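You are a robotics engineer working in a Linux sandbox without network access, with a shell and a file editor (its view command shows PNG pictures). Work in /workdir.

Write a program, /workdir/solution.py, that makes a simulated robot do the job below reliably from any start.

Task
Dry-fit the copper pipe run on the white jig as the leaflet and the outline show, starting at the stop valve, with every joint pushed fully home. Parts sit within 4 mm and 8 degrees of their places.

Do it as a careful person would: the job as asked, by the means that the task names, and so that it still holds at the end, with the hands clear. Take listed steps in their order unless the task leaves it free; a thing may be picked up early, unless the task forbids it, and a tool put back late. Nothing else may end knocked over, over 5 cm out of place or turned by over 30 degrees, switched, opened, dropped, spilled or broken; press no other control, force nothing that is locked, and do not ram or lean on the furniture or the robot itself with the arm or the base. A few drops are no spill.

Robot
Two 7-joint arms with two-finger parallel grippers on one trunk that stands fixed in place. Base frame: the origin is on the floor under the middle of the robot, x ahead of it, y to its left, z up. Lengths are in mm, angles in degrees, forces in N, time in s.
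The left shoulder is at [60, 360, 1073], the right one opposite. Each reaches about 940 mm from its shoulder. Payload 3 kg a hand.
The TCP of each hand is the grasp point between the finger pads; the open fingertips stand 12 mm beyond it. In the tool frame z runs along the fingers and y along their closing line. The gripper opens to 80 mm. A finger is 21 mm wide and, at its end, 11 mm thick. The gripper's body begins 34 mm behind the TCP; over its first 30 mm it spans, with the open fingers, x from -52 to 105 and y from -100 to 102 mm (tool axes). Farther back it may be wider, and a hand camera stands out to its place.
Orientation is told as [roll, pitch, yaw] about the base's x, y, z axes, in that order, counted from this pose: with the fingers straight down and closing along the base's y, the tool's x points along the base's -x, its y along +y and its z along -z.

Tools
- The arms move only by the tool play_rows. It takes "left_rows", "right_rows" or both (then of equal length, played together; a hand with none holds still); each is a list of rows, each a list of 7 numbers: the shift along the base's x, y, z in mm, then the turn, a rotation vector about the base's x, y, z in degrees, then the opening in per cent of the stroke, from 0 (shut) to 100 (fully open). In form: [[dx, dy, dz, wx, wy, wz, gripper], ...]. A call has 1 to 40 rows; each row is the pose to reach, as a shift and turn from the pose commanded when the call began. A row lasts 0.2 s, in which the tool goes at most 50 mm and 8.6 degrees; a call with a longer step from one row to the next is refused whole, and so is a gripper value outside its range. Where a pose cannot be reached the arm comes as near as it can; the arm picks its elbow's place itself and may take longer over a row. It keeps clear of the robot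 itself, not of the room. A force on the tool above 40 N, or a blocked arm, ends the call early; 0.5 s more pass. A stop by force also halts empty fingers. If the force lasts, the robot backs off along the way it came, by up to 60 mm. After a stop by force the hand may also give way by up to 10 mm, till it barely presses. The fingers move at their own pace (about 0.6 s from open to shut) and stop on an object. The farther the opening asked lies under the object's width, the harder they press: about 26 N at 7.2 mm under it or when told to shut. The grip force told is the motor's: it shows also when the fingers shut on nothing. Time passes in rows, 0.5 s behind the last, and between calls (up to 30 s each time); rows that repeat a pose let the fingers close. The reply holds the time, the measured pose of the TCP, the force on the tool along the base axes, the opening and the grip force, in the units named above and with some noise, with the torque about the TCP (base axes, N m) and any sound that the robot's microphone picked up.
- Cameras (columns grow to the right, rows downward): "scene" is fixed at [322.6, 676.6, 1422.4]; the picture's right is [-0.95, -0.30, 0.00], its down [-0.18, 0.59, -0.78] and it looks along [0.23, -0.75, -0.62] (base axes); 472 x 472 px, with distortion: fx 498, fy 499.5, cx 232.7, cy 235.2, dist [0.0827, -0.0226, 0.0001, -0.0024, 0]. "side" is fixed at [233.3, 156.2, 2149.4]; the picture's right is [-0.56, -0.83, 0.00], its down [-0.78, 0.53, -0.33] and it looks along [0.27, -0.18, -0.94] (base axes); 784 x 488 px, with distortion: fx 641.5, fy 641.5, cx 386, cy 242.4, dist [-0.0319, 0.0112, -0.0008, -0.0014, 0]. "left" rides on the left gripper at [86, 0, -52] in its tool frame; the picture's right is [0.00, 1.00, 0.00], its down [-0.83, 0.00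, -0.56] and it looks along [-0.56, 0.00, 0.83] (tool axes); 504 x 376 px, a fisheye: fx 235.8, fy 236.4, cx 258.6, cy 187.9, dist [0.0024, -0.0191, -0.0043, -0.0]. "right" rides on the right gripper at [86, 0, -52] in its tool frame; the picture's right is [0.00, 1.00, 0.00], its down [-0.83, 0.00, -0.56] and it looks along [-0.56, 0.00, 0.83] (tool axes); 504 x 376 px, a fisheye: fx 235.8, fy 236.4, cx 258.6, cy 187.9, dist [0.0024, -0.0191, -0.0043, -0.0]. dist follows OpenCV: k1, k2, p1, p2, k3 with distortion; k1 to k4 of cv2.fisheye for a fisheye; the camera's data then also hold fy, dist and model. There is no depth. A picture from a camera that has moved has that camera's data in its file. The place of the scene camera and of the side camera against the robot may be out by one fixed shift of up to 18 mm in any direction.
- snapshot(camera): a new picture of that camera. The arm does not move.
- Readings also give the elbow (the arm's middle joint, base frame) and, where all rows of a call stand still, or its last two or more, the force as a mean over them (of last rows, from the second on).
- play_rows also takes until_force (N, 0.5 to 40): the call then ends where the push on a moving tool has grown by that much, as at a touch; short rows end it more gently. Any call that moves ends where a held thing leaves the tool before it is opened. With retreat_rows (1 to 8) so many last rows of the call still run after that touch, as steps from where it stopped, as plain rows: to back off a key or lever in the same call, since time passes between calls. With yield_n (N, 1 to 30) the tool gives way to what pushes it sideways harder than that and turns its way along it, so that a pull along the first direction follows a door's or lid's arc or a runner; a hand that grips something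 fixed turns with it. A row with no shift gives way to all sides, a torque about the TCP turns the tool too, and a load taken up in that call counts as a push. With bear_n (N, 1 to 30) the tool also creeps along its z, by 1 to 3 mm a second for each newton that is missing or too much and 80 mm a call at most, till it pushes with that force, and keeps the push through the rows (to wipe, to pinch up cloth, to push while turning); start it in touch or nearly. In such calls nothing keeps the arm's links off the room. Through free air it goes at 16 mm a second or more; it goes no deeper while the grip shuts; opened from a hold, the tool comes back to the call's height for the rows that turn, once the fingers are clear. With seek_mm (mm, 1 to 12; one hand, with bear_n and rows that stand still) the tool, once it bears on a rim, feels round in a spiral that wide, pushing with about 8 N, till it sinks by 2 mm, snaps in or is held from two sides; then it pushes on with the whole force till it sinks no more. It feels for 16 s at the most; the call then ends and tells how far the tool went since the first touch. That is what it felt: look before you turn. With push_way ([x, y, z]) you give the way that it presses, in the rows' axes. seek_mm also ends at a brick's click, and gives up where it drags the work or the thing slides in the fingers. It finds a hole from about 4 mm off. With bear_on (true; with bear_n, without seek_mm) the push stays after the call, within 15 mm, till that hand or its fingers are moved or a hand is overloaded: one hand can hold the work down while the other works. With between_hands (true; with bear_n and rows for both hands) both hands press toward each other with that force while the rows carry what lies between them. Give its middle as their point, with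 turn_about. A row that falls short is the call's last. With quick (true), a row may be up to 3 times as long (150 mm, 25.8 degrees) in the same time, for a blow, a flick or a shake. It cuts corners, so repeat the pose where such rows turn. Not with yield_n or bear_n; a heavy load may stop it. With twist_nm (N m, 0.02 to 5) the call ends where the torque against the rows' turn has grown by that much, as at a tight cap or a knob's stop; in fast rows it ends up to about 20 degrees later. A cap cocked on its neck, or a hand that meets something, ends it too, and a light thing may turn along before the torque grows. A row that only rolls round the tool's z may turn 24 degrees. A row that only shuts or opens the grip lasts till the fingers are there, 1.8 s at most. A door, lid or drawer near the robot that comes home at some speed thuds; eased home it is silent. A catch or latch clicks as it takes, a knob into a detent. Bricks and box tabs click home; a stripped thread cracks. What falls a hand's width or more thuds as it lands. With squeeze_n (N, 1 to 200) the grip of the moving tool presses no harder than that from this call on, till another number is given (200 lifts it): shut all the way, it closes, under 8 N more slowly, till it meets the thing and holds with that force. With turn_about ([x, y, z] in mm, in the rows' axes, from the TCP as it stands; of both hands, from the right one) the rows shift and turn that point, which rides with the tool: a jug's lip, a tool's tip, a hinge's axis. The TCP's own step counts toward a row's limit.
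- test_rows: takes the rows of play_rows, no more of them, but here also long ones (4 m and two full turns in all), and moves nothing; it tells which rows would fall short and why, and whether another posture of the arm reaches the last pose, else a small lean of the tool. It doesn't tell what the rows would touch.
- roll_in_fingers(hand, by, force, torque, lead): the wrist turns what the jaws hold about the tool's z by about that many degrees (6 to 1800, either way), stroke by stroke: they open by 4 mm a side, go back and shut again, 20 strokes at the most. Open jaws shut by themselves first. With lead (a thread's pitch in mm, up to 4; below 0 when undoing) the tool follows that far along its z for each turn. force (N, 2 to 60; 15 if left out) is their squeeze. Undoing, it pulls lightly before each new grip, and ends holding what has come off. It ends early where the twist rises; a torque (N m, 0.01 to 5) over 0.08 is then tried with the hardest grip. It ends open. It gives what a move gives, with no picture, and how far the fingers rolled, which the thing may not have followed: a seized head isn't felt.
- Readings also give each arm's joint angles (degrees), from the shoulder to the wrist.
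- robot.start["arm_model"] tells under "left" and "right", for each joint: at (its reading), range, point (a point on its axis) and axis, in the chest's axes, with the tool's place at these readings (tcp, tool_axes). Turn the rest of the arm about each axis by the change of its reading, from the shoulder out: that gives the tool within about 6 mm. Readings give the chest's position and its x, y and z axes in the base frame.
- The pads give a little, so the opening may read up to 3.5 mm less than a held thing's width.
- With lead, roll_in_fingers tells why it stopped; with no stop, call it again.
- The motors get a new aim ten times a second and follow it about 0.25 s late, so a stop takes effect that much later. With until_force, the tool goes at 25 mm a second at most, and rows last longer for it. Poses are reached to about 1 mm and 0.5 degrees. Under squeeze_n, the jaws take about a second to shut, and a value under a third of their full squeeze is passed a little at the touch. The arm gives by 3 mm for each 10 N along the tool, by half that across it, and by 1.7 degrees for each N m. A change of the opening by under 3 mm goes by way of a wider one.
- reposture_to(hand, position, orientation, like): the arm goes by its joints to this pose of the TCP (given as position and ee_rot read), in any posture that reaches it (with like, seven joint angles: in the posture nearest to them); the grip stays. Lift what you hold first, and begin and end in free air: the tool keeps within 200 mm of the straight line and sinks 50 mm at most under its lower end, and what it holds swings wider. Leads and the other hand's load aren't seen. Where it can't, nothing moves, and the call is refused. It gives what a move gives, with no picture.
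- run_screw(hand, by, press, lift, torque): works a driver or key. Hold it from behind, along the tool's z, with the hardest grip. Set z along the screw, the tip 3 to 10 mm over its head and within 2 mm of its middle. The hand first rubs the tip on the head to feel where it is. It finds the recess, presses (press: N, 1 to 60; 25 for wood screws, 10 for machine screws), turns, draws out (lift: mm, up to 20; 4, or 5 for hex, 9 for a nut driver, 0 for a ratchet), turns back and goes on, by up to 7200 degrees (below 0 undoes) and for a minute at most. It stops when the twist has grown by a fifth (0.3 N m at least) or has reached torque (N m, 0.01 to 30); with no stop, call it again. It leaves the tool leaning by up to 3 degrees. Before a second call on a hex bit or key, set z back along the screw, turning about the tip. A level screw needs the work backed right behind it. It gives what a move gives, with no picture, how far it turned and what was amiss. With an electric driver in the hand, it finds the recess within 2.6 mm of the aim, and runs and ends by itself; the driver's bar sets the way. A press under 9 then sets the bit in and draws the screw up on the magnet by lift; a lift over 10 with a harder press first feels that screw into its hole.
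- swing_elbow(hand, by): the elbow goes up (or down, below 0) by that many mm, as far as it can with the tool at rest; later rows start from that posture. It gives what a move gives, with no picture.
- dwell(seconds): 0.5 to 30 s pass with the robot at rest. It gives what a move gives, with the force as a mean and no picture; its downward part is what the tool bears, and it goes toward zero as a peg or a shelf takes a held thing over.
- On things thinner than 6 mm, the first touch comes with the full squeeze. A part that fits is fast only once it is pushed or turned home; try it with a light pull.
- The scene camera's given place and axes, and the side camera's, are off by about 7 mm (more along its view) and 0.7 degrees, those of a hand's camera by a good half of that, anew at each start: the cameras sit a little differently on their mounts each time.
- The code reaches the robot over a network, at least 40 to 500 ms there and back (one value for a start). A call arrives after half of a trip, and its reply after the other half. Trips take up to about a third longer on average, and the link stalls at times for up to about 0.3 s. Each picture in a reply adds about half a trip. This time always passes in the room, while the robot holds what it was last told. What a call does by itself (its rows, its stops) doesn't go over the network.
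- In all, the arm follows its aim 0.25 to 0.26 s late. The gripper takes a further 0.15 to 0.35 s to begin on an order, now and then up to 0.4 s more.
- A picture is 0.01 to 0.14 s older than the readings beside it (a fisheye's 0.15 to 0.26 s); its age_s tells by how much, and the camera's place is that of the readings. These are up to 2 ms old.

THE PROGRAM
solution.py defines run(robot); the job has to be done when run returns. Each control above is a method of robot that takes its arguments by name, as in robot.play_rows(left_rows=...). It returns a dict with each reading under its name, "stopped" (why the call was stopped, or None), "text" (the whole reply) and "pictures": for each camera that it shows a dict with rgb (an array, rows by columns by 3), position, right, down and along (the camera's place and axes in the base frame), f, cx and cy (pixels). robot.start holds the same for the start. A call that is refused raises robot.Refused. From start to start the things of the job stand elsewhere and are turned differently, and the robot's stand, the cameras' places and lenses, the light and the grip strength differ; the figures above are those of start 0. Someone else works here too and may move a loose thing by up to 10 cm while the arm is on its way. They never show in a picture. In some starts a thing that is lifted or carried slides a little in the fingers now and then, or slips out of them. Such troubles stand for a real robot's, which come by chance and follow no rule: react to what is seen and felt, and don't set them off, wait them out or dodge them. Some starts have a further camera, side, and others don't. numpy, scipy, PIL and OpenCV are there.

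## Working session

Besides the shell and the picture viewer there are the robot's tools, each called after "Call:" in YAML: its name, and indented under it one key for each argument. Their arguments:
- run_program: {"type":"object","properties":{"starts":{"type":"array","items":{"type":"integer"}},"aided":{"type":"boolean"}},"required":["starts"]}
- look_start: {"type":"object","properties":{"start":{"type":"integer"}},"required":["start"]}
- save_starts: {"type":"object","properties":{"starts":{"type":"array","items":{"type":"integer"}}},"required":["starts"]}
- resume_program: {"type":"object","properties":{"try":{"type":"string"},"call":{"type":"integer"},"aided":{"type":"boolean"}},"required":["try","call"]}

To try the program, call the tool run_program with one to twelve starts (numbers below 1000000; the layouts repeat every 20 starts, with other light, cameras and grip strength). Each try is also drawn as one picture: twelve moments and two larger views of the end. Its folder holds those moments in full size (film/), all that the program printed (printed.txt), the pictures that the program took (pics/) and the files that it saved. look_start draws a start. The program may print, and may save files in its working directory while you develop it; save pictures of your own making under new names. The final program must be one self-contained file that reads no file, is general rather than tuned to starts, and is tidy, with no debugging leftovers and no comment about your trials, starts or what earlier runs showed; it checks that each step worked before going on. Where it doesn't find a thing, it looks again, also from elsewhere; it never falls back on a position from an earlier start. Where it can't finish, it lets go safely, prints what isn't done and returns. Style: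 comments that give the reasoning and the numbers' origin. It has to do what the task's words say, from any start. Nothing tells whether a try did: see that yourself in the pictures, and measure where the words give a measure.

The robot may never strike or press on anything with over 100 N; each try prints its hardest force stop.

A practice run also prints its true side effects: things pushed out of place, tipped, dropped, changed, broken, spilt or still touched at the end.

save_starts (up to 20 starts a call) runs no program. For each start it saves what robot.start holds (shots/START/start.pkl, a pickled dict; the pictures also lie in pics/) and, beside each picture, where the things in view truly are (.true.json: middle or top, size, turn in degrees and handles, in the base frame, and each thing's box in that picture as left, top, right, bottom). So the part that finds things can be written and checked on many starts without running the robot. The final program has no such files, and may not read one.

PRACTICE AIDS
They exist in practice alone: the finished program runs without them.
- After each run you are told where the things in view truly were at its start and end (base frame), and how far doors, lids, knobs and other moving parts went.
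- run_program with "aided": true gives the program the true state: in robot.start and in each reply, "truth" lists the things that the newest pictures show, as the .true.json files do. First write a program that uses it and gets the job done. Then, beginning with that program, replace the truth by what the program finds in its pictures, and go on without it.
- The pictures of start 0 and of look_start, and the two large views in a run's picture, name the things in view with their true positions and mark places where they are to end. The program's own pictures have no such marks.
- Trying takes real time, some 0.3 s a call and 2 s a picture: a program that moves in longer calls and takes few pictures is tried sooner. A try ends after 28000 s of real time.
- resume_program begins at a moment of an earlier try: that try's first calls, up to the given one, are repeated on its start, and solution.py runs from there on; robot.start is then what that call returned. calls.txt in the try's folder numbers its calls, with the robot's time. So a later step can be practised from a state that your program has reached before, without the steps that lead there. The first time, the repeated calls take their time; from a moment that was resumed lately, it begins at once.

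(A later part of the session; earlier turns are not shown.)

Call:
run_program:
  starts: [114,117,120,128]

```text
start 114: the program ran to its end; ended at 2716 s after 1675 calls; force stops 0; side effects: none; picture: runs/040_start114/film.png
truly, at the start (base frame, mm): medium copper pipe middle [654.0, -326.0, 765.0], turned -91.0 degrees; beaded copper tee middle [545.0, -207.0, 769.0], turned -91.0 degrees; medium copper pipe middle [656.0, -176.0, 765.0], turned -91.0 degrees; beaded copper tee middle [462.0, -205.0, 769.0], turned -91.0 degrees; short copper pipe middle [652.0, -476.0, 765.0], turned -91.0 degrees; beaded copper elbow middle [543.0, -306.0, 769.0], turned -91.0 degrees; long copper pipe middle [653.0, -426.0, 765.0], turned -91.0 degrees; copper stop end middle [541.0, -391.0, 769.0], turned -91.0 degrees; short copper pipe middle [655.0, -226.0, 765.0], turned -91.0 degrees; beaded copper elbow middle [468.0, -324.0, 769.0], turned 1.0 degrees; long copper pipe middle [655.0, -276.0, 765.0], turned -91.0 degrees; copper stop end middle [540.0, -457.0, 769.0], turned -91.0 degrees; short copper pipe middle [653.0, -376.0, 765.0], turned -91.0 degrees; brass tap adaptor middle [467.0, -390.0, 768.0], turned -91.0 degrees; thread cap middle [459.0, -455.0, 767.0], turned -91.0 degrees; copper kit board middle [566.0, -325.0, 750.0], turned -91.0 degrees
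truly, at the end (base frame, mm): medium copper pipe middle [563.0, 100.0, 766.0], turned -1.0 degrees; beaded copper tee middle [571.0, 39.0, 767.0], turned -91.0 degrees; medium copper pipe middle [562.0, 222.0, 766.0], turned 1.0 degrees; beaded copper tee middle [554.0, 161.0, 767.0], turned 91.0 degrees; short copper pipe middle [511.0, -65.0, 766.0], turned 90.0 degrees; beaded copper elbow middle [553.0, -55.0, 767.0], turned 92.0 degrees; long copper pipe middle [664.0, 109.0, 766.0], turned -180.0 degrees; copper stop end middle [441.0, 161.0, 766.0], turned 90.0 degrees; short copper pipe middle [561.0, -12.0, 766.0], turned 180.0 degrees; beaded copper elbow middle [655.0, 47.0, 767.0], turned 90.0 degrees; long copper pipe middle [492.0, 161.0, 766.0], turned 90.0 degrees; copper stop end middle [663.0, 160.0, 766.0], turned -90.0 degrees; short copper pipe middle [613.0, 38.0, 766.0], turned -91.0 degrees; brass tap adaptor middle [471.0, -65.0, 766.0], turned 90.0 degrees; thread cap middle [455.0, -65.0, 765.0], turned -90.0 degrees
The long pipe has slid by 4 mm in the fingers.
Step 9: the right arm didn't get there: stopped in row 16 (right hand): the held thing left the tool; the commanded pose is now the measured one.
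Step 13: the stop end isn't where it was.
The adaptor has slid by 3 mm in the fingers.
The run is fitted and checked.

start 117: the program ran to its end; ended at 3073 s after 1894 calls; force stops 0; side effects: none; picture: runs/040_start117/film.png
truly, at the start (base frame, mm): medium copper pipe middle [687.0, -317.0, 765.0], turned -94.0 degrees; beaded copper tee middle [586.0, -191.0, 769.0], turned -94.0 degrees; medium copper pipe middle [699.0, -168.0, 765.0], turned -94.0 degrees; beaded copper tee middle [503.0, -185.0, 769.0], turned -94.0 degrees; short copper pipe middle [675.0, -467.0, 765.0], turned -94.0 degrees; beaded copper elbow middle [578.0, -290.0, 769.0], turned -94.0 degrees; long copper pipe middle [679.0, -417.0, 765.0], turned -94.0 degrees; copper stop end middle [570.0, -374.0, 769.0], turned -94.0 degrees; short copper pipe middle [695.0, -218.0, 765.0], turned -94.0 degrees; beaded copper elbow middle [471.0, -302.0, 768.0], turned -141.0 degrees; long copper pipe middle [691.0, -267.0, 765.0], turned -94.0 degrees; copper stop end middle [565.0, -440.0, 769.0], turned -94.0 degrees; short copper pipe middle [683.0, -367.0, 765.0], turned -94.0 degrees; brass tap adaptor middle [496.0, -369.0, 768.0], turned -94.0 degrees; thread cap middle [484.0, -434.0, 767.0], turned -94.0 degrees; copper kit board middle [599.0, -310.0, 750.0], turned -94.0 degrees
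truly, at the end (base frame, mm): medium copper pipe middle [613.0, 100.0, 766.0], turned -1.0 degrees; beaded copper tee middle [621.0, 39.0, 767.0], turned -91.0 degrees; medium copper pipe middle [612.0, 222.0, 766.0], turned 1.0 degrees; beaded copper tee middle [604.0, 161.0, 767.0], turned 91.0 degrees; short copper pipe middle [562.0, -65.0, 767.0], turned 76.0 degrees; beaded copper elbow middle [603.0, -55.0, 767.0], turned 92.0 degrees; long copper pipe middle [715.0, 109.0, 766.0], turned -1.0 degrees; copper stop end middle [492.0, 161.0, 766.0], turned 90.0 degrees; short copper pipe middle [612.0, -13.0, 766.0], turned -180.0 degrees; beaded copper elbow middle [705.0, 47.0, 767.0], turned 90.0 degrees; long copper pipe middle [542.0, 161.0, 766.0], turned 90.0 degrees; copper stop end middle [715.0, 160.0, 766.0], turned 0.0 degrees; short copper pipe middle [663.0, 38.0, 766.0], turned -90.0 degrees; brass tap adaptor middle [522.0, -65.0, 766.0], turned 90.0 degrees; thread cap middle [505.0, -65.0, 765.0], turned -90.0 degrees
Step 14: the short pipe isn't where it was.
The run is fitted and checked.

start 120: the program ran to its end; ended at 3712 s after 1836 calls; force stops 0; side effects: none; picture: runs/040_start120/film.png
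truly, at the start (base frame, mm): medium copper pipe middle [726.0, -328.0, 765.0], turned -90.0 degrees; beaded copper tee middle [615.0, -210.0, 769.0], turned -90.0 degrees; medium copper pipe middle [726.0, -178.0, 765.0], turned -90.0 degrees; beaded copper tee middle [510.0, -200.0, 769.0], turned -90.0 degrees; short copper pipe middle [726.0, -478.0, 765.0], turned -90.0 degrees; beaded copper elbow middle [615.0, -309.0, 769.0], turned -90.0 degrees; long copper pipe middle [726.0, -428.0, 765.0], turned -90.0 degrees; copper stop end middle [613.0, -394.0, 769.0], turned -90.0 degrees; short copper pipe middle [726.0, -228.0, 765.0], turned -90.0 degrees; beaded copper elbow middle [532.0, -309.0, 769.0], turned -90.0 degrees; long copper pipe middle [726.0, -278.0, 765.0], turned -90.0 degrees; copper stop end middle [613.0, -460.0, 769.0], turned -90.0 degrees; short copper pipe middle [726.0, -378.0, 765.0], turned -90.0 degrees; brass tap adaptor middle [539.0, -394.0, 768.0], turned -90.0 degrees; thread cap middle [533.0, -460.0, 767.0], turned -90.0 degrees; copper kit board middle [638.0, -328.0, 750.0], turned -90.0 degrees
truly, at the end (base frame, mm): medium copper pipe middle [662.0, 99.0, 766.0], turned -2.0 degrees; beaded copper tee middle [670.0, 38.0, 767.0], turned -90.0 degrees; medium copper pipe middle [663.0, 222.0, 766.0], turned 1.0 degrees; beaded copper tee middle [654.0, 161.0, 767.0], turned 90.0 degrees; short copper pipe middle [610.0, -65.0, 767.0], turned 90.0 degrees; beaded copper elbow middle [753.0, 47.0, 767.0], turned 91.0 degrees; long copper pipe middle [763.0, 110.0, 766.0], turned -1.0 degrees; copper stop end middle [542.0, 161.0, 766.0], turned 90.0 degrees; short copper pipe middle [661.0, -13.0, 767.0], turned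 -179.0 degrees; beaded copper elbow middle [653.0, -56.0, 766.0], turned 91.0 degrees; long copper pipe middle [592.0, 161.0, 766.0], turned 90.0 degrees; copper stop end middle [764.0, 161.0, 766.0], turned -178.0 degrees; short copper pipe middle [712.0, 38.0, 766.0], turned -90.0 degrees; brass tap adaptor middle [570.0, -65.0, 766.0], turned -95.0 degrees; thread cap middle [555.0, -65.0, 766.0], turned -89.0 degrees
Step 5: the right arm didn't get there: stopped in row 7 (right hand): the held thing left the tool; the commanded pose is now the measured one.
Step 12: the right arm didn't get there: stopped in row 7 (right hand): the held thing left the tool; the commanded pose is now the measured one.
Step 13: the right arm didn't get there: stopped in row 18 (right hand): the held thing left the tool; the commanded pose is now the measured one.
Step 14: the right arm didn't get there: stopped in row 18 (right hand): the held thing left the tool; the commanded pose is now the measured one.
Step 15: the right arm didn't get there: stopped in row 12 (right hand): the held thing left the tool; the commanded pose is now the measured one.
The run is fitted and checked.

start 128: the program ran to its end; ended at 3560 s after 1874 calls; force stops 0; side effects: none; picture: runs/040_start128/film.png
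truly, at the start (base frame, mm): medium copper pipe middle [769.0, -391.0, 765.0], turned -89.0 degrees; beaded copper tee middle [655.0, -275.0, 769.0], turned -89.0 degrees; medium copper pipe middle [765.0, -241.0, 765.0], turned -89.0 degrees; beaded copper tee middle [571.0, -253.0, 769.0], turned 95.0 degrees; short copper pipe middle [773.0, -541.0, 765.0], turned -89.0 degrees; beaded copper elbow middle [652.0, -360.0, 769.0], turned -145.0 degrees; long copper pipe middle [771.0, -491.0, 765.0], turned -89.0 degrees; copper stop end middle [658.0, -459.0, 769.0], turned -89.0 degrees; short copper pipe middle [767.0, -291.0, 765.0], turned -89.0 degrees; beaded copper elbow middle [575.0, -376.0, 769.0], turned -89.0 degrees; long copper pipe middle [768.0, -341.0, 765.0], turned -89.0 degrees; copper stop end middle [660.0, -525.0, 769.0], turned -89.0 degrees; short copper pipe middle [770.0, -441.0, 765.0], turned -89.0 degrees; brass tap adaptor middle [584.0, -461.0, 768.0], turned -89.0 degrees; thread cap middle [579.0, -527.0, 767.0], turned -89.0 degrees
truly, at the end (base frame, mm): medium copper pipe middle [713.0, 0.0, 766.0], turned -1.0 degrees; beaded copper tee middle [721.0, -61.0, 767.0], turned -91.0 degrees; medium copper pipe middle [712.0, 122.0, 766.0], turned 1.0 degrees; beaded copper tee middle [704.0, 61.0, 767.0], turned 91.0 degrees; short copper pipe middle [662.0, -165.0, 767.0], turned 90.0 degrees; beaded copper elbow middle [704.0, -155.0, 767.0], turned 92.0 degrees; long copper pipe middle [815.0, 10.0, 766.0], turned 179.0 degrees; copper stop end middle [592.0, 61.0, 766.0], turned 90.0 degrees; short copper pipe middle [712.0, -113.0, 766.0], turned -179.0 degrees; beaded copper elbow middle [805.0, -52.0, 767.0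], turned 90.0 degrees; long copper pipe middle [642.0, 61.0, 766.0], turned 90.0 degrees; copper stop end middle [816.0, 61.0, 766.0], turned -1.0 degrees; short copper pipe middle [763.0, -61.0, 766.0], turned -90.0 degrees; brass tap adaptor middle [622.0, -165.0, 766.0], turned 90.0 degrees; thread cap middle [606.0, -165.0, 766.0], turned -90.0 degrees
Step 2: the right arm didn't get there: stopped in row 3 (right hand): the held thing left the tool; the commanded pose is now the measured one.
Step 7: the elbow doesn't sit in the fingers as it was taken.
Step 11: the elbow isn't where it was.
The run is fitted and checked.
```

```bash
cd /workdir; ls runs/040_start120 | head; grep -l "truly" -r runs/040_start120/*.txt; grep -n -B6 "left the tool" runs/040_start120/trace.txt | cut -c1-200 | grep -v "measured\|pick #" | head -50
```

```text
calls.txt
film
film.png
log.pkl
pics
printed.txt
solution.py
trace.txt
39-   seen 4 0.92 gap -1.04 [0.1 1.5 0.0 0.1 0.0 0.9] # 56
41-642s measure [1] tee [605.6 -210.1 768.6 0.0 -0.0 -89.9] 0.86 # 64
42-642s plan [0] 5 right [-0.0 29.0 3.4 0.0 -0.0 90.0] at [634.6 -210.1 772.0 -0.0 -0.0 0.1]
44-665s take [0] 28.80 [0.0 29.0 3.4 0.0 -0.0 90.0]
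--
142-   seen 11 0.86 gap 0.10 [-0.5 1.5 -0.1 0.0 -0.0 0.3] # 245
144-1734s measure [2] long pipe [725.2 -428.2 765.0 0.0 -0.0 -0.2] 0.82 # 259
145-1734s plan [7] 12 right [27.0 0.0 6.5 0.0 -0.0 0.0] at [752.2 -427.5 771.5 -7.0 -0.0 -0.2] relay [598.7 47.8 769.7 0.0 -0.0 0.0]
147-1768s take [0] 20.70 [27.0 0.0 6.5 0.0 -0.0 -0.0]
--
169-   seen 12 0.96 gap -0.48 [0.1 -2.1 0.0 -0.2 0.0 -0.3] # 297
171-2147s measure [2] stop end [612.2 -460.0 769.0 0.0 3.0 179.6] 0.53 # 313
172-2147s plan [2] 13 right [-0.0 -0.0 5.0 0.0 -0.0 90.0] at [612.0 -458.7 773.8 3.1 -16.0 -91.2] relay [571.7 48.5 770.6 -8.0 -0.0 -0.0]
174-2175s take [0] 24.20 [0.0 0.0 5.0 0.0 -0.0 90.0]
--
192-   seen 7 0.76 gap -0.72 [-1.6 1.3 -0.0 -0.0 0.0 -0.3] # 344
194-2536s measure [2] short pipe [724.8 -478.6 765.1 0.0 0.0 -0.3] 0.59 # 358
195-2536s plan [9] 14 right [-0.0 2.2 6.1 0.0 -20.0 -90.0] at [724.8 -476.4 771.2 -0.0 -20.0 -90.3] relay [571.3 47.8 769.7 0.0 -4.0 -0.0]
197-2574s take [0] 75.20 [0.0 2.2 6.1 0.0 -20.0 -90.0]
--
215-   seen 14 0.92 gap -1.62 [2.4 0.5 -0.0 -0.0 -0.0 0.5] # 383
217-2864s measure [1] adaptor [538.4 -394.1 768.0 0.0 -3.0 179.5] 0.56 # 398
218-2864s plan [1] 15 right [-19.5 -0.0 8.0 0.0 -0.0 180.0] at [558.3 -394.2 774.9 -0.0 3.0 -0.5]
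220-2887s take [0] 19.30 [-19.5 0.0 8.0 0.0 -0.0 180.0]
```

Call:
run_program:
  starts: [121,122,125,126,127,129,138,139]

```text
start 121: the program ran to its end; ended at 2503 s after 1522 calls; force stops 0; side effects: none; picture: runs/041_start121/film.png
truly, at the start (base frame, mm): medium copper pipe middle [740.0, -408.0, 765.0], turned -82.0 degrees; beaded copper tee middle [615.0, -323.0, 769.0], turned 108.0 degrees; medium copper pipe middle [720.0, -260.0, 765.0], turned -82.0 degrees; beaded copper tee middle [514.0, -331.0, 769.0], turned -104.0 degrees; short copper pipe middle [759.0, -557.0, 765.0], turned -82.0 degrees; beaded copper elbow middle [628.0, -404.0, 769.0], turned -82.0 degrees; long copper pipe middle [753.0, -508.0, 765.0], turned -82.0 degrees; copper stop end middle [637.0, -489.0, 769.0], turned -82.0 degrees; short copper pipe middle [727.0, -309.0, 765.0], turned -82.0 degrees; beaded copper elbow middle [545.0, -415.0, 769.0], turned -82.0 degrees; long copper pipe middle [733.0, -359.0, 765.0], turned -82.0 degrees; copper stop end middle [646.0, -554.0, 769.0], turned -82.0 degrees; short copper pipe middle [746.0, -458.0, 765.0], turned -82.0 degrees; brass tap adaptor middle [564.0, -498.0, 768.0], turned -82.0 degrees; thread cap middle [566.0, -565.0, 767.0], turned -82.0 degrees; copper kit board middle [653.0, -420.0, 750.0], turned -82.0 degrees
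truly, at the end (base frame, mm): medium copper pipe middle [662.0, 0.0, 766.0], turned -2.0 degrees; beaded copper tee middle [654.0, 61.0, 767.0], turned 90.0 degrees; medium copper pipe middle [662.0, 122.0, 766.0], turned 1.0 degrees; beaded copper tee middle [670.0, -62.0, 767.0], turned -91.0 degrees; short copper pipe middle [611.0, -165.0, 767.0], turned 103.0 degrees; beaded copper elbow middle [653.0, -155.0, 767.0], turned 91.0 degrees; long copper pipe middle [763.0, 10.0, 766.0], turned -1.0 degrees; copper stop end middle [542.0, 61.0, 766.0], turned 90.0 degrees; short copper pipe middle [661.0, -113.0, 766.0], turned -178.0 degrees; beaded copper elbow middle [753.0, -53.0, 767.0], turned 91.0 degrees; long copper pipe middle [592.0, 61.0, 766.0], turned 90.0 degrees; copper stop end middle [764.0, 62.0, 766.0], turned 113.0 degrees; short copper pipe middle [711.0, -62.0, 766.0], turned -91.0 degrees; brass tap adaptor middle [571.0, -165.0, 766.0], turned 90.0 degrees; thread cap middle [555.0, -165.0, 765.0], turned -95.0 degrees
Step 13: the stop end isn't where it was.
Step 14: the short pipe isn't where it was.
The adaptor has slid by 3 mm in the fingers.
The run is fitted and checked.

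start 122: the program ran to its end; ended at 3092 s after 1765 calls; force stops 0; side effects: none; picture: runs/041_start122/film.png
truly, at the start (base frame, mm): medium copper pipe middle [707.0, -393.0, 765.0], turned -92.0 degrees; beaded copper tee middle [600.0, -272.0, 769.0], turned -92.0 degrees; medium copper pipe middle [711.0, -243.0, 765.0], turned -92.0 degrees; beaded copper tee middle [517.0, -269.0, 769.0], turned -92.0 degrees; short copper pipe middle [703.0, -542.0, 765.0], turned -92.0 degrees; beaded copper elbow middle [577.0, -389.0, 769.0], turned 89.0 degrees; long copper pipe middle [705.0, -492.0, 765.0], turned -92.0 degrees; copper stop end middle [593.0, -455.0, 769.0], turned -92.0 degrees; short copper pipe middle [710.0, -293.0, 765.0], turned -92.0 degrees; beaded copper elbow middle [514.0, -369.0, 769.0], turned -92.0 degrees; long copper pipe middle [709.0, -343.0, 765.0], turned -92.0 degrees; copper stop end middle [592.0, -521.0, 769.0], turned -92.0 degrees; short copper pipe middle [706.0, -442.0, 765.0], turned -92.0 degrees; brass tap adaptor middle [519.0, -453.0, 768.0], turned -92.0 degrees; thread cap middle [511.0, -519.0, 767.0], turned -92.0 degrees; copper kit board middle [619.0, -390.0, 750.0], turned -92.0 degrees
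truly, at the end (base frame, mm): medium copper pipe middle [612.0, 50.0, 767.0], turned -2.0 degrees; beaded copper tee middle [620.0, -12.0, 767.0], turned -91.0 degrees; medium copper pipe middle [612.0, 172.0, 766.0], turned 1.0 degrees; beaded copper tee middle [604.0, 111.0, 767.0], turned 90.0 degrees; short copper pipe middle [561.0, -115.0, 767.0], turned -90.0 degrees; beaded copper elbow middle [703.0, -3.0, 767.0], turned 91.0 degrees; long copper pipe middle [713.0, 59.0, 766.0], turned 179.0 degrees; copper stop end middle [491.0, 110.0, 766.0], turned 91.0 degrees; short copper pipe middle [611.0, -63.0, 766.0], turned -178.0 degrees; beaded copper elbow middle [603.0, -105.0, 767.0], turned 92.0 degrees; long copper pipe middle [542.0, 111.0, 766.0], turned 90.0 degrees; copper stop end middle [714.0, 111.0, 766.0], turned -3.0 degrees; short copper pipe middle [661.0, -12.0, 766.0], turned -91.0 degrees; brass tap adaptor middle [521.0, -114.0, 766.0], turned 89.0 degrees; thread cap middle [505.0, -114.0, 765.0], turned -91.0 degrees
The adaptor has slid by 3 mm in the fingers.
The run is fitted and checked.

start 125: the program ran to its end; ended at 3626 s after 2084 calls; force stops 0; side effects: none; picture: runs/041_start125/film.png
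truly, at the start (base frame, mm): medium copper pipe middle [653.0, -311.0, 765.0], turned -87.0 degrees; beaded copper tee middle [535.0, -200.0, 769.0], turned -87.0 degrees; medium copper pipe middle [644.0, -161.0, 765.0], turned -87.0 degrees; beaded copper tee middle [453.0, -205.0, 769.0], turned -87.0 degrees; short copper pipe middle [662.0, -461.0, 765.0], turned -87.0 degrees; beaded copper elbow middle [541.0, -299.0, 769.0], turned -87.0 degrees; long copper pipe middle [659.0, -411.0, 765.0], turned -87.0 degrees; copper stop end middle [545.0, -384.0, 769.0], turned -87.0 degrees; short copper pipe middle [647.0, -211.0, 765.0], turned -87.0 degrees; beaded copper elbow middle [458.0, -304.0, 769.0], turned -87.0 degrees; long copper pipe middle [650.0, -261.0, 765.0], turned -87.0 degrees; copper stop end middle [549.0, -450.0, 769.0], turned -87.0 degrees; short copper pipe middle [656.0, -361.0, 765.0], turned -87.0 degrees; brass tap adaptor middle [471.0, -388.0, 768.0], turned -87.0 degrees; thread cap middle [468.0, -454.0, 767.0], turned -87.0 degrees; pipe run leaflet middle [850.0, -43.0, 873.0], turned -87.0 degrees
truly, at the end (base frame, mm): medium copper pipe middle [563.0, 100.0, 766.0], turned -1.0 degrees; beaded copper tee middle [571.0, 39.0, 767.0], turned -91.0 degrees; medium copper pipe middle [562.0, 222.0, 766.0], turned 1.0 degrees; beaded copper tee middle [554.0, 161.0, 767.0], turned 91.0 degrees; short copper pipe middle [511.0, -65.0, 767.0], turned 90.0 degrees; beaded copper elbow middle [655.0, 48.0, 767.0], turned 91.0 degrees; long copper pipe middle [664.0, 110.0, 766.0], turned -1.0 degrees; copper stop end middle [441.0, 162.0, 766.0], turned 89.0 degrees; short copper pipe middle [561.0, -13.0, 766.0], turned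 180.0 degrees; beaded copper elbow middle [553.0, -55.0, 767.0], turned 92.0 degrees; long copper pipe middle [492.0, 161.0, 766.0], turned 90.0 degrees; copper stop end middle [665.0, 162.0, 766.0], turned 4.0 degrees; short copper pipe middle [613.0, 38.0, 766.0], turned -90.0 degrees; brass tap adaptor middle [471.0, -65.0, 766.0], turned -90.0 degrees; thread cap middle [455.0, -65.0, 765.0], turned -90.0 degrees
Step 2: the right arm didn't get there: stopped in row 9 (right hand): the held thing left the tool; the commanded pose is now the measured one.
The tee has slid by 4 mm in the fingers.
The stop end has slid by 15 mm in the fingers.
The stop end has slid by 5 mm in the fingers.
The stop end has slid by 6 mm in the fingers.
Step 13: the left arm didn't get there: stopped in row 6 (left hand): the held thing left the tool; the commanded pose is now the measured one.
Step 15: the right arm didn't get there: stopped in row 11 (right hand): the held thing left the tool; the commanded pose is now the measured one.
Step 15: the right arm didn't get there: stopped in row 23 (right hand): the held thing left the tool; the commanded pose is now the measured one.
Step 15: the right arm didn't get there: stopped in row 3 (right hand): the held thing left the tool; the commanded pose is now the measured one.
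The run is fitted and checked.

start 126: the program ran to its end; ended at 2990 s after 1857 calls; force stops 0; side effects: none; picture: runs/041_start126/film.png
truly, at the start (base frame, mm): medium copper pipe middle [673.0, -323.0, 765.0], turned -89.0 degrees; beaded copper tee middle [561.0, -206.0, 769.0], turned -89.0 degrees; medium copper pipe middle [671.0, -173.0, 765.0], turned -89.0 degrees; beaded copper tee middle [478.0, -207.0, 769.0], turned -89.0 degrees; short copper pipe middle [675.0, -473.0, 765.0], turned -89.0 degrees; beaded copper elbow middle [562.0, -305.0, 769.0], turned -89.0 degrees; long copper pipe middle [674.0, -423.0, 765.0], turned -89.0 degrees; copper stop end middle [562.0, -390.0, 769.0], turned -89.0 degrees; short copper pipe middle [672.0, -223.0, 765.0], turned -89.0 degrees; beaded copper elbow middle [479.0, -306.0, 769.0], turned -89.0 degrees; long copper pipe middle [672.0, -273.0, 765.0], turned -89.0 degrees; copper stop end middle [562.0, -456.0, 769.0], turned -89.0 degrees; short copper pipe middle [674.0, -373.0, 765.0], turned -89.0 degrees; brass tap adaptor middle [488.0, -391.0, 768.0], turned -89.0 degrees; thread cap middle [482.0, -457.0, 767.0], turned -89.0 degrees; copper kit board middle [585.0, -324.0, 750.0], turned -89.0 degrees
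truly, at the end (base frame, mm): medium copper pipe middle [613.0, 100.0, 766.0], turned -1.0 degrees; beaded copper tee middle [604.0, 161.0, 767.0], turned 91.0 degrees; medium copper pipe middle [612.0, 222.0, 766.0], turned 1.0 degrees; beaded copper tee middle [621.0, 39.0, 767.0], turned -91.0 degrees; short copper pipe middle [561.0, -65.0, 766.0], turned -89.0 degrees; beaded copper elbow middle [603.0, -55.0, 767.0], turned 92.0 degrees; long copper pipe middle [715.0, 109.0, 766.0], turned 179.0 degrees; copper stop end middle [491.0, 161.0, 766.0], turned 91.0 degrees; short copper pipe middle [611.0, -13.0, 766.0], turned 180.0 degrees; beaded copper elbow middle [705.0, 47.0, 767.0], turned 90.0 degrees; long copper pipe middle [543.0, 161.0, 766.0], turned 90.0 degrees; copper stop end middle [715.0, 160.0, 766.0], turned 3.0 degrees; short copper pipe middle [663.0, 38.0, 766.0], turned -90.0 degrees; brass tap adaptor middle [521.0, -65.0, 766.0], turned -90.0 degrees; thread cap middle [505.0, -65.0, 765.0], turned -90.0 degrees
Step 9: the right arm didn't get there: stopped in row 21 (right hand): the held thing left the tool; the commanded pose is now the measured one.
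Step 13: the stop end isn't where it was.
Step 14: the right arm didn't get there: stopped in row 5 (right hand): the held thing left the tool; the commanded pose is now the measured one.
Step 14: the right arm didn't get there: stopped in row 1 (right hand): the held thing left the tool; the commanded pose is now the measured one.
Step 15: the right arm didn't get there: stopped in row 21 (right hand): the held thing left the tool; the commanded pose is now the measured one.
The run is fitted and checked.

start 127: the program ran to its end; ended at 2353 s after 1446 calls; force stops 0; side effects: none; picture: runs/041_start127/film.png
truly, at the start (base frame, mm): medium copper pipe middle [580.0, -348.0, 765.0], turned -84.0 degrees; beaded copper tee middle [458.0, -242.0, 769.0], turned -84.0 degrees; medium copper pipe middle [565.0, -199.0, 765.0], turned -84.0 degrees; beaded copper tee middle [376.0, -250.0, 769.0], turned -84.0 degrees; short copper pipe middle [595.0, -498.0, 765.0], turned -84.0 degrees; beaded copper elbow middle [468.0, -340.0, 769.0], turned -84.0 degrees; long copper pipe middle [590.0, -448.0, 765.0], turned -84.0 degrees; copper stop end middle [475.0, -425.0, 769.0], turned -84.0 degrees; short copper pipe middle [570.0, -249.0, 765.0], turned -84.0 degrees; beaded copper elbow middle [385.0, -348.0, 769.0], turned -84.0 degrees; long copper pipe middle [575.0, -298.0, 765.0], turned -84.0 degrees; copper stop end middle [481.0, -491.0, 769.0], turned -84.0 degrees; short copper pipe middle [585.0, -398.0, 765.0], turned -84.0 degrees; brass tap adaptor middle [401.0, -432.0, 768.0], turned -84.0 degrees; thread cap middle [401.0, -498.0, 767.0], turned -84.0 degrees; copper kit board middle [492.0, -357.0, 750.0],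 turned -84.0 degrees
truly, at the end (base frame, mm): medium copper pipe middle [513.0, 50.0, 766.0], turned -1.0 degrees; beaded copper tee middle [504.0, 111.0, 767.0], turned 91.0 degrees; medium copper pipe middle [512.0, 172.0, 766.0], turned 1.0 degrees; beaded copper tee middle [521.0, -11.0, 767.0], turned -91.0 degrees; short copper pipe middle [461.0, -115.0, 767.0], turned 90.0 degrees; beaded copper elbow middle [503.0, -105.0, 767.0], turned 92.0 degrees; long copper pipe middle [615.0, 60.0, 766.0], turned 0.0 degrees; copper stop end middle [392.0, 110.0, 766.0], turned 90.0 degrees; short copper pipe middle [512.0, -63.0, 766.0], turned 180.0 degrees; beaded copper elbow middle [605.0, -2.0, 767.0], turned 90.0 degrees; long copper pipe middle [442.0, 111.0, 766.0], turned 90.0 degrees; copper stop end middle [615.0, 111.0, 766.0], turned 0.0 degrees; short copper pipe middle [564.0, -11.0, 766.0], turned -90.0 degrees; brass tap adaptor middle [421.0, -115.0, 766.0], turned 90.0 degrees; thread cap middle [405.0, -115.0, 766.0], turned -90.0 degrees
The run is fitted and checked.

start 129: the program ran to its end; ended at 2634 s after 1449 calls; force stops 0; side effects: none; picture: runs/041_start129/film.png
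truly, at the start (base frame, mm): medium copper pipe middle [696.0, -338.0, 765.0], turned -92.0 degrees; beaded copper tee middle [589.0, -217.0, 769.0], turned -92.0 degrees; medium copper pipe middle [700.0, -188.0, 765.0], turned -92.0 degrees; beaded copper tee middle [506.0, -214.0, 769.0], turned -92.0 degrees; short copper pipe middle [691.0, -488.0, 765.0], turned -92.0 degrees; beaded copper elbow middle [585.0, -316.0, 769.0], turned -92.0 degrees; long copper pipe middle [692.0, -438.0, 765.0], turned -92.0 degrees; copper stop end middle [581.0, -401.0, 769.0], turned -92.0 degrees; short copper pipe middle [699.0, -238.0, 765.0], turned -92.0 degrees; beaded copper elbow middle [502.0, -313.0, 769.0], turned -92.0 degrees; long copper pipe middle [697.0, -288.0, 765.0], turned -92.0 degrees; copper stop end middle [579.0, -467.0, 769.0], turned -92.0 degrees; short copper pipe middle [694.0, -388.0, 765.0], turned -92.0 degrees; brass tap adaptor middle [507.0, -398.0, 768.0], turned -92.0 degrees; thread cap middle [498.0, -464.0, 767.0], turned -92.0 degrees; copper kit board middle [608.0, -336.0, 750.0], turned -92.0 degrees
truly, at the end (base frame, mm): medium copper pipe middle [613.0, 100.0, 766.0], turned -1.0 degrees; beaded copper tee middle [621.0, 39.0, 767.0], turned -91.0 degrees; medium copper pipe middle [612.0, 222.0, 766.0], turned 1.0 degrees; beaded copper tee middle [604.0, 161.0, 767.0], turned 91.0 degrees; short copper pipe middle [560.0, -65.0, 767.0], turned 90.0 degrees; beaded copper elbow middle [705.0, 48.0, 767.0], turned 90.0 degrees; long copper pipe middle [715.0, 110.0, 766.0], turned 180.0 degrees; copper stop end middle [492.0, 161.0, 766.0], turned 90.0 degrees; short copper pipe middle [611.0, -13.0, 766.0],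 turned 180.0 degrees; beaded copper elbow middle [602.0, -56.0, 767.0], turned 91.0 degrees; long copper pipe middle [542.0, 161.0, 766.0], turned 90.0 degrees; copper stop end middle [715.0, 161.0, 766.0], turned -2.0 degrees; short copper pipe middle [663.0, 39.0, 766.0], turned -90.0 degrees; brass tap adaptor middle [520.0, -65.0, 766.0], turned 90.0 degrees; thread cap middle [505.0, -65.0, 766.0], turned -89.0 degrees
The run is fitted and checked.

start 138: the program ran to its end; ended at 2612 s after 1589 calls; force stops 0; side effects: none; picture: runs/041_start138/film.png
truly, at the start (base frame, mm): medium copper pipe middle [588.0, -321.0, 765.0], turned -88.0 degrees; beaded copper tee middle [462.0, -196.0, 769.0], turned -89.0 degrees; medium copper pipe middle [583.0, -171.0, 765.0], turned -88.0 degrees; beaded copper tee middle [390.0, -209.0, 769.0], turned -88.0 degrees; short copper pipe middle [592.0, -471.0, 765.0], turned -88.0 degrees; beaded copper elbow middle [476.0, -305.0, 769.0], turned -88.0 degrees; long copper pipe middle [591.0, -421.0, 765.0], turned -88.0 degrees; copper stop end middle [477.0, -390.0, 769.0], turned -88.0 degrees; short copper pipe middle [585.0, -221.0, 765.0], turned -88.0 degrees; beaded copper elbow middle [393.0, -308.0, 769.0], turned -88.0 degrees; long copper pipe middle [586.0, -271.0, 765.0], turned -88.0 degrees; copper stop end middle [479.0, -456.0, 769.0], turned -88.0 degrees; short copper pipe middle [589.0, -371.0, 765.0], turned -88.0 degrees; brass tap adaptor middle [403.0, -393.0, 768.0], turned -88.0 degrees; thread cap middle [399.0, -459.0, 767.0], turned -88.0 degrees; pipe run leaflet middle [793.0, -11.0, 873.0], turned -91.0 degrees
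truly, at the end (base frame, mm): medium copper pipe middle [513.0, 100.0, 766.0], turned -1.0 degrees; beaded copper tee middle [504.0, 161.0, 767.0], turned 91.0 degrees; medium copper pipe middle [512.0, 222.0, 766.0], turned 1.0 degrees; beaded copper tee middle [521.0, 39.0, 767.0], turned -91.0 degrees; short copper pipe middle [461.0, -65.0, 766.0], turned 91.0 degrees; beaded copper elbow middle [605.0, 47.0, 767.0], turned 179.0 degrees; long copper pipe middle [615.0, 109.0, 766.0], turned 0.0 degrees; copper stop end middle [391.0, 161.0, 766.0], turned 90.0 degrees; short copper pipe middle [512.0, -12.0, 766.0], turned 180.0 degrees; beaded copper elbow middle [503.0, -55.0, 767.0], turned 92.0 degrees; long copper pipe middle [442.0, 161.0, 766.0], turned 90.0 degrees; copper stop end middle [615.0, 160.0, 766.0], turned 4.0 degrees; short copper pipe middle [563.0, 38.0, 766.0], turned -90.0 degrees; brass tap adaptor middle [421.0, -65.0, 766.0], turned 91.0 degrees; thread cap middle [405.0, -65.0, 766.0], turned -90.0 degrees
Step 2: the right arm didn't get there: stopped in row 3 (right hand): the held thing left the tool; the commanded pose is now the measured one.
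The medium pipe has slid by 7 mm in the fingers.
Step 11: the right arm didn't get there: stopped in row 8 (right hand): the held thing left the tool; the commanded pose is now the measured one.
Step 13: the stop end isn't where it was.
The run is fitted and checked.

start 139: the program ran to its end; ended at 3049 s after 1732 calls; force stops 0; side effects: none; picture: runs/041_start139/film.png
truly, at the start (base frame, mm): medium copper pipe middle [791.0, -330.0, 765.0], turned -93.0 degrees; beaded copper tee middle [702.0, -187.0, 769.0], turned 109.0 degrees; medium copper pipe middle [800.0, -180.0, 765.0], turned -93.0 degrees; beaded copper tee middle [605.0, -201.0, 769.0], turned -93.0 degrees; short copper pipe middle [783.0, -479.0, 765.0], turned -93.0 degrees; beaded copper elbow middle [682.0, -305.0, 769.0], turned -93.0 degrees; long copper pipe middle [786.0, -430.0, 765.0], turned -93.0 degrees; copper stop end middle [676.0, -389.0, 769.0], turned -93.0 degrees; short copper pipe middle [797.0, -230.0, 765.0], turned -93.0 degrees; beaded copper elbow middle [601.0, -284.0, 770.0], turned 129.0 degrees; long copper pipe middle [794.0, -280.0, 765.0], turned -93.0 degrees; copper stop end middle [672.0, -455.0, 769.0], turned -93.0 degrees; short copper pipe middle [789.0, -380.0, 765.0], turned -93.0 degrees; brass tap adaptor middle [602.0, -385.0, 768.0], turned -93.0 degrees; thread cap middle [591.0, -450.0, 767.0], turned -93.0 degrees; copper kit board middle [704.0, -325.0, 750.0], turned -93.0 degrees
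truly, at the end (base frame, mm): medium copper pipe middle [712.0, 100.0, 767.0], turned -2.0 degrees; beaded copper tee middle [704.0, 161.0, 767.0], turned 90.0 degrees; medium copper pipe middle [712.0, 222.0, 766.0], turned -174.0 degrees; beaded copper tee middle [719.0, 38.0, 767.0], turned -91.0 degrees; short copper pipe middle [660.0, -65.0, 767.0], turned -89.0 degrees; beaded copper elbow middle [803.0, 49.0, 767.0], turned 91.0 degrees; long copper pipe middle [813.0, 112.0, 766.0], turned -1.0 degrees; copper stop end middle [591.0, 160.0, 766.0], turned 90.0 degrees; short copper pipe middle [711.0, -13.0, 767.0], turned 2.0 degrees; beaded copper elbow middle [703.0, -55.0, 766.0], turned 91.0 degrees; long copper pipe middle [642.0, 161.0, 766.0], turned -90.0 degrees; copper stop end middle [814.0, 163.0, 766.0], turned 0.0 degrees; short copper pipe middle [762.0, 39.0, 766.0], turned 91.0 degrees; brass tap adaptor middle [620.0, -65.0, 766.0], turned 89.0 degrees; thread cap middle [604.0, -64.0, 765.0], turned -91.0 degrees
Step 2: the medium pipe isn't where it was.
The run is fitted and checked.
```

```bash
cd /workdir; rm -rf src_bak7; cp -r src src_bak7; for d in runs/04[01]_*; do echo "$d blocked $(grep -c blocked $d/trace.txt) touched $(grep -c touched $d/trace.txt) seen $(grep -c ' seen ' $d/trace.txt) minq $(grep ' seen ' $d/trace.txt | awk '{print $3}' | sort -n | head -1) fail $(grep -c 'PRESS FAILED' $d/trace.txt) lift $(grep -c lift_out $d/trace.txt) topple $(grep -c topple $d/trace.txt) finish $(grep -c finish $d/trace.txt) stock $(grep -c take_stock $d/trace.txt) !! $(grep -c '!!' $d/trace.txt) minmeas $(grep ' measured ' $d/trace.txt | awk '{print $2}' | sort -n | head -3 | xargs)"; done; grep -h '!!' runs/04[01]_*/trace.txt | cut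 -c1-150 | awk '{$2="";print}' | sort | uniq -c | sort -rn | head; for d in runs/04[01]_*; do grep ' seen ' $d/trace.txt | tail -8 | awk '{printf "%s:%s ",$2,$5}'; echo; done
```

```text
runs/040_start114 blocked 1 touched 0 seen 31 minq 0.67 fail 0 lift 1 topple 3 finish 1 stock 6 !! 0 minmeas PRINT 0.23 0.67
runs/040_start117 blocked 0 touched 0 seen 38 minq 0.66 fail 0 lift 0 topple 0 finish 1 stock 2 !! 0 minmeas 0.58 0.67 0.70
runs/040_start120 blocked 0 touched 0 seen 33 minq 0.51 fail 0 lift 0 topple 1 finish 1 stock 8 !! 0 minmeas PRINT PRINT PRINT
runs/040_start128 blocked 6 touched 0 seen 42 minq 0.72 fail 0 lift 0 topple 0 finish 1 stock 4 !! 0 minmeas PRINT 0.54 0.75
runs/041_start121 blocked 1 touched 2 seen 29 minq 0.68 fail 0 lift 0 topple 0 finish 1 stock 3 !! 0 minmeas 0.24 0.51 0.74
runs/041_start122 blocked 2 touched 2 seen 38 minq 0.56 fail 0 lift 0 topple 0 finish 1 stock 1 !! 0 minmeas 0.72 0.74 0.78
runs/041_start125 blocked 18 touched 3 seen 36 minq 0.69 fail 0 lift 2 topple 5 finish 1 stock 16 !! 0 minmeas PRINT PRINT PRINT
runs/041_start126 blocked 2 touched 3 seen 35 minq 0.54 fail 0 lift 0 topple 0 finish 1 stock 6 !! 0 minmeas PRINT PRINT PRINT
runs/041_start127 blocked 0 touched 0 seen 27 minq 0.70 fail 0 lift 0 topple 0 finish 1 stock 1 !! 0 minmeas 0.72 0.76 0.78
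runs/041_start129 blocked 1 touched 1 seen 29 minq 0.65 fail 0 lift 0 topple 0 finish 1 stock 1 !! 0 minmeas 0.78 0.79 0.80
runs/041_start138 blocked 1 touched 0 seen 30 minq 0.70 fail 0 lift 0 topple 0 finish 1 stock 4 !! 0 minmeas PRINT PRINT 0.26
runs/041_start139 blocked 0 touched 2 seen 27 minq 0.66 fail 0 lift 0 topple 0 finish 1 stock 2 !! 0 minmeas 0.72 0.77 0.84
3:-0.20 5:-0.87 7:-0.43 9:-0.08 11:-1.58 13:0.76 15:1.05 16:-1.85 
5:-0.66 7:4.86 7:-0.16 9:-0.70 11:-1.49 13:-0.50 15:0.47 16:-1.90 
3:-0.41 5:-0.26 7:-0.22 9:-0.77 11:-0.80 13:-0.85 15:0.38 16:-1.46 
3:0.16 5:-0.53 7:0.36 9:-0.56 11:-0.39 13:-0.57 15:0.54 16:-2.00 
3:-0.11 5:-0.31 7:0.25 9:-1.08 11:0.27 13:1.09 15:0.83 16:-2.09 
3:-0.56 5:-0.76 7:-0.43 9:-1.49 11:-0.57 13:0.02 15:0.71 16:-0.84 
3:0.34 5:-0.48 7:0.09 9:-0.44 11:-0.98 13:1.41 15:1.29 16:-1.58 
3:0.04 5:-0.71 7:-0.01 9:-0.94 11:-1.31 13:-1.55 15:0.40 16:-1.96 
3:0.24 5:-0.81 7:0.53 9:-0.60 11:-0.60 13:-0.30 15:1.04 16:-1.22 
5:-0.49 7:4.02 7:0.35 9:-0.96 11:0.03 13:-1.00 15:0.42 16:-1.28 
3:-0.11 5:-0.32 7:-0.05 9:-0.48 11:-0.77 13:0.77 15:0.77 16:-2.08 
3:-0.50 5:-0.77 7:0.24 9:-0.83 11:-0.39 13:0.38 15:1.09 16:-1.81 
```

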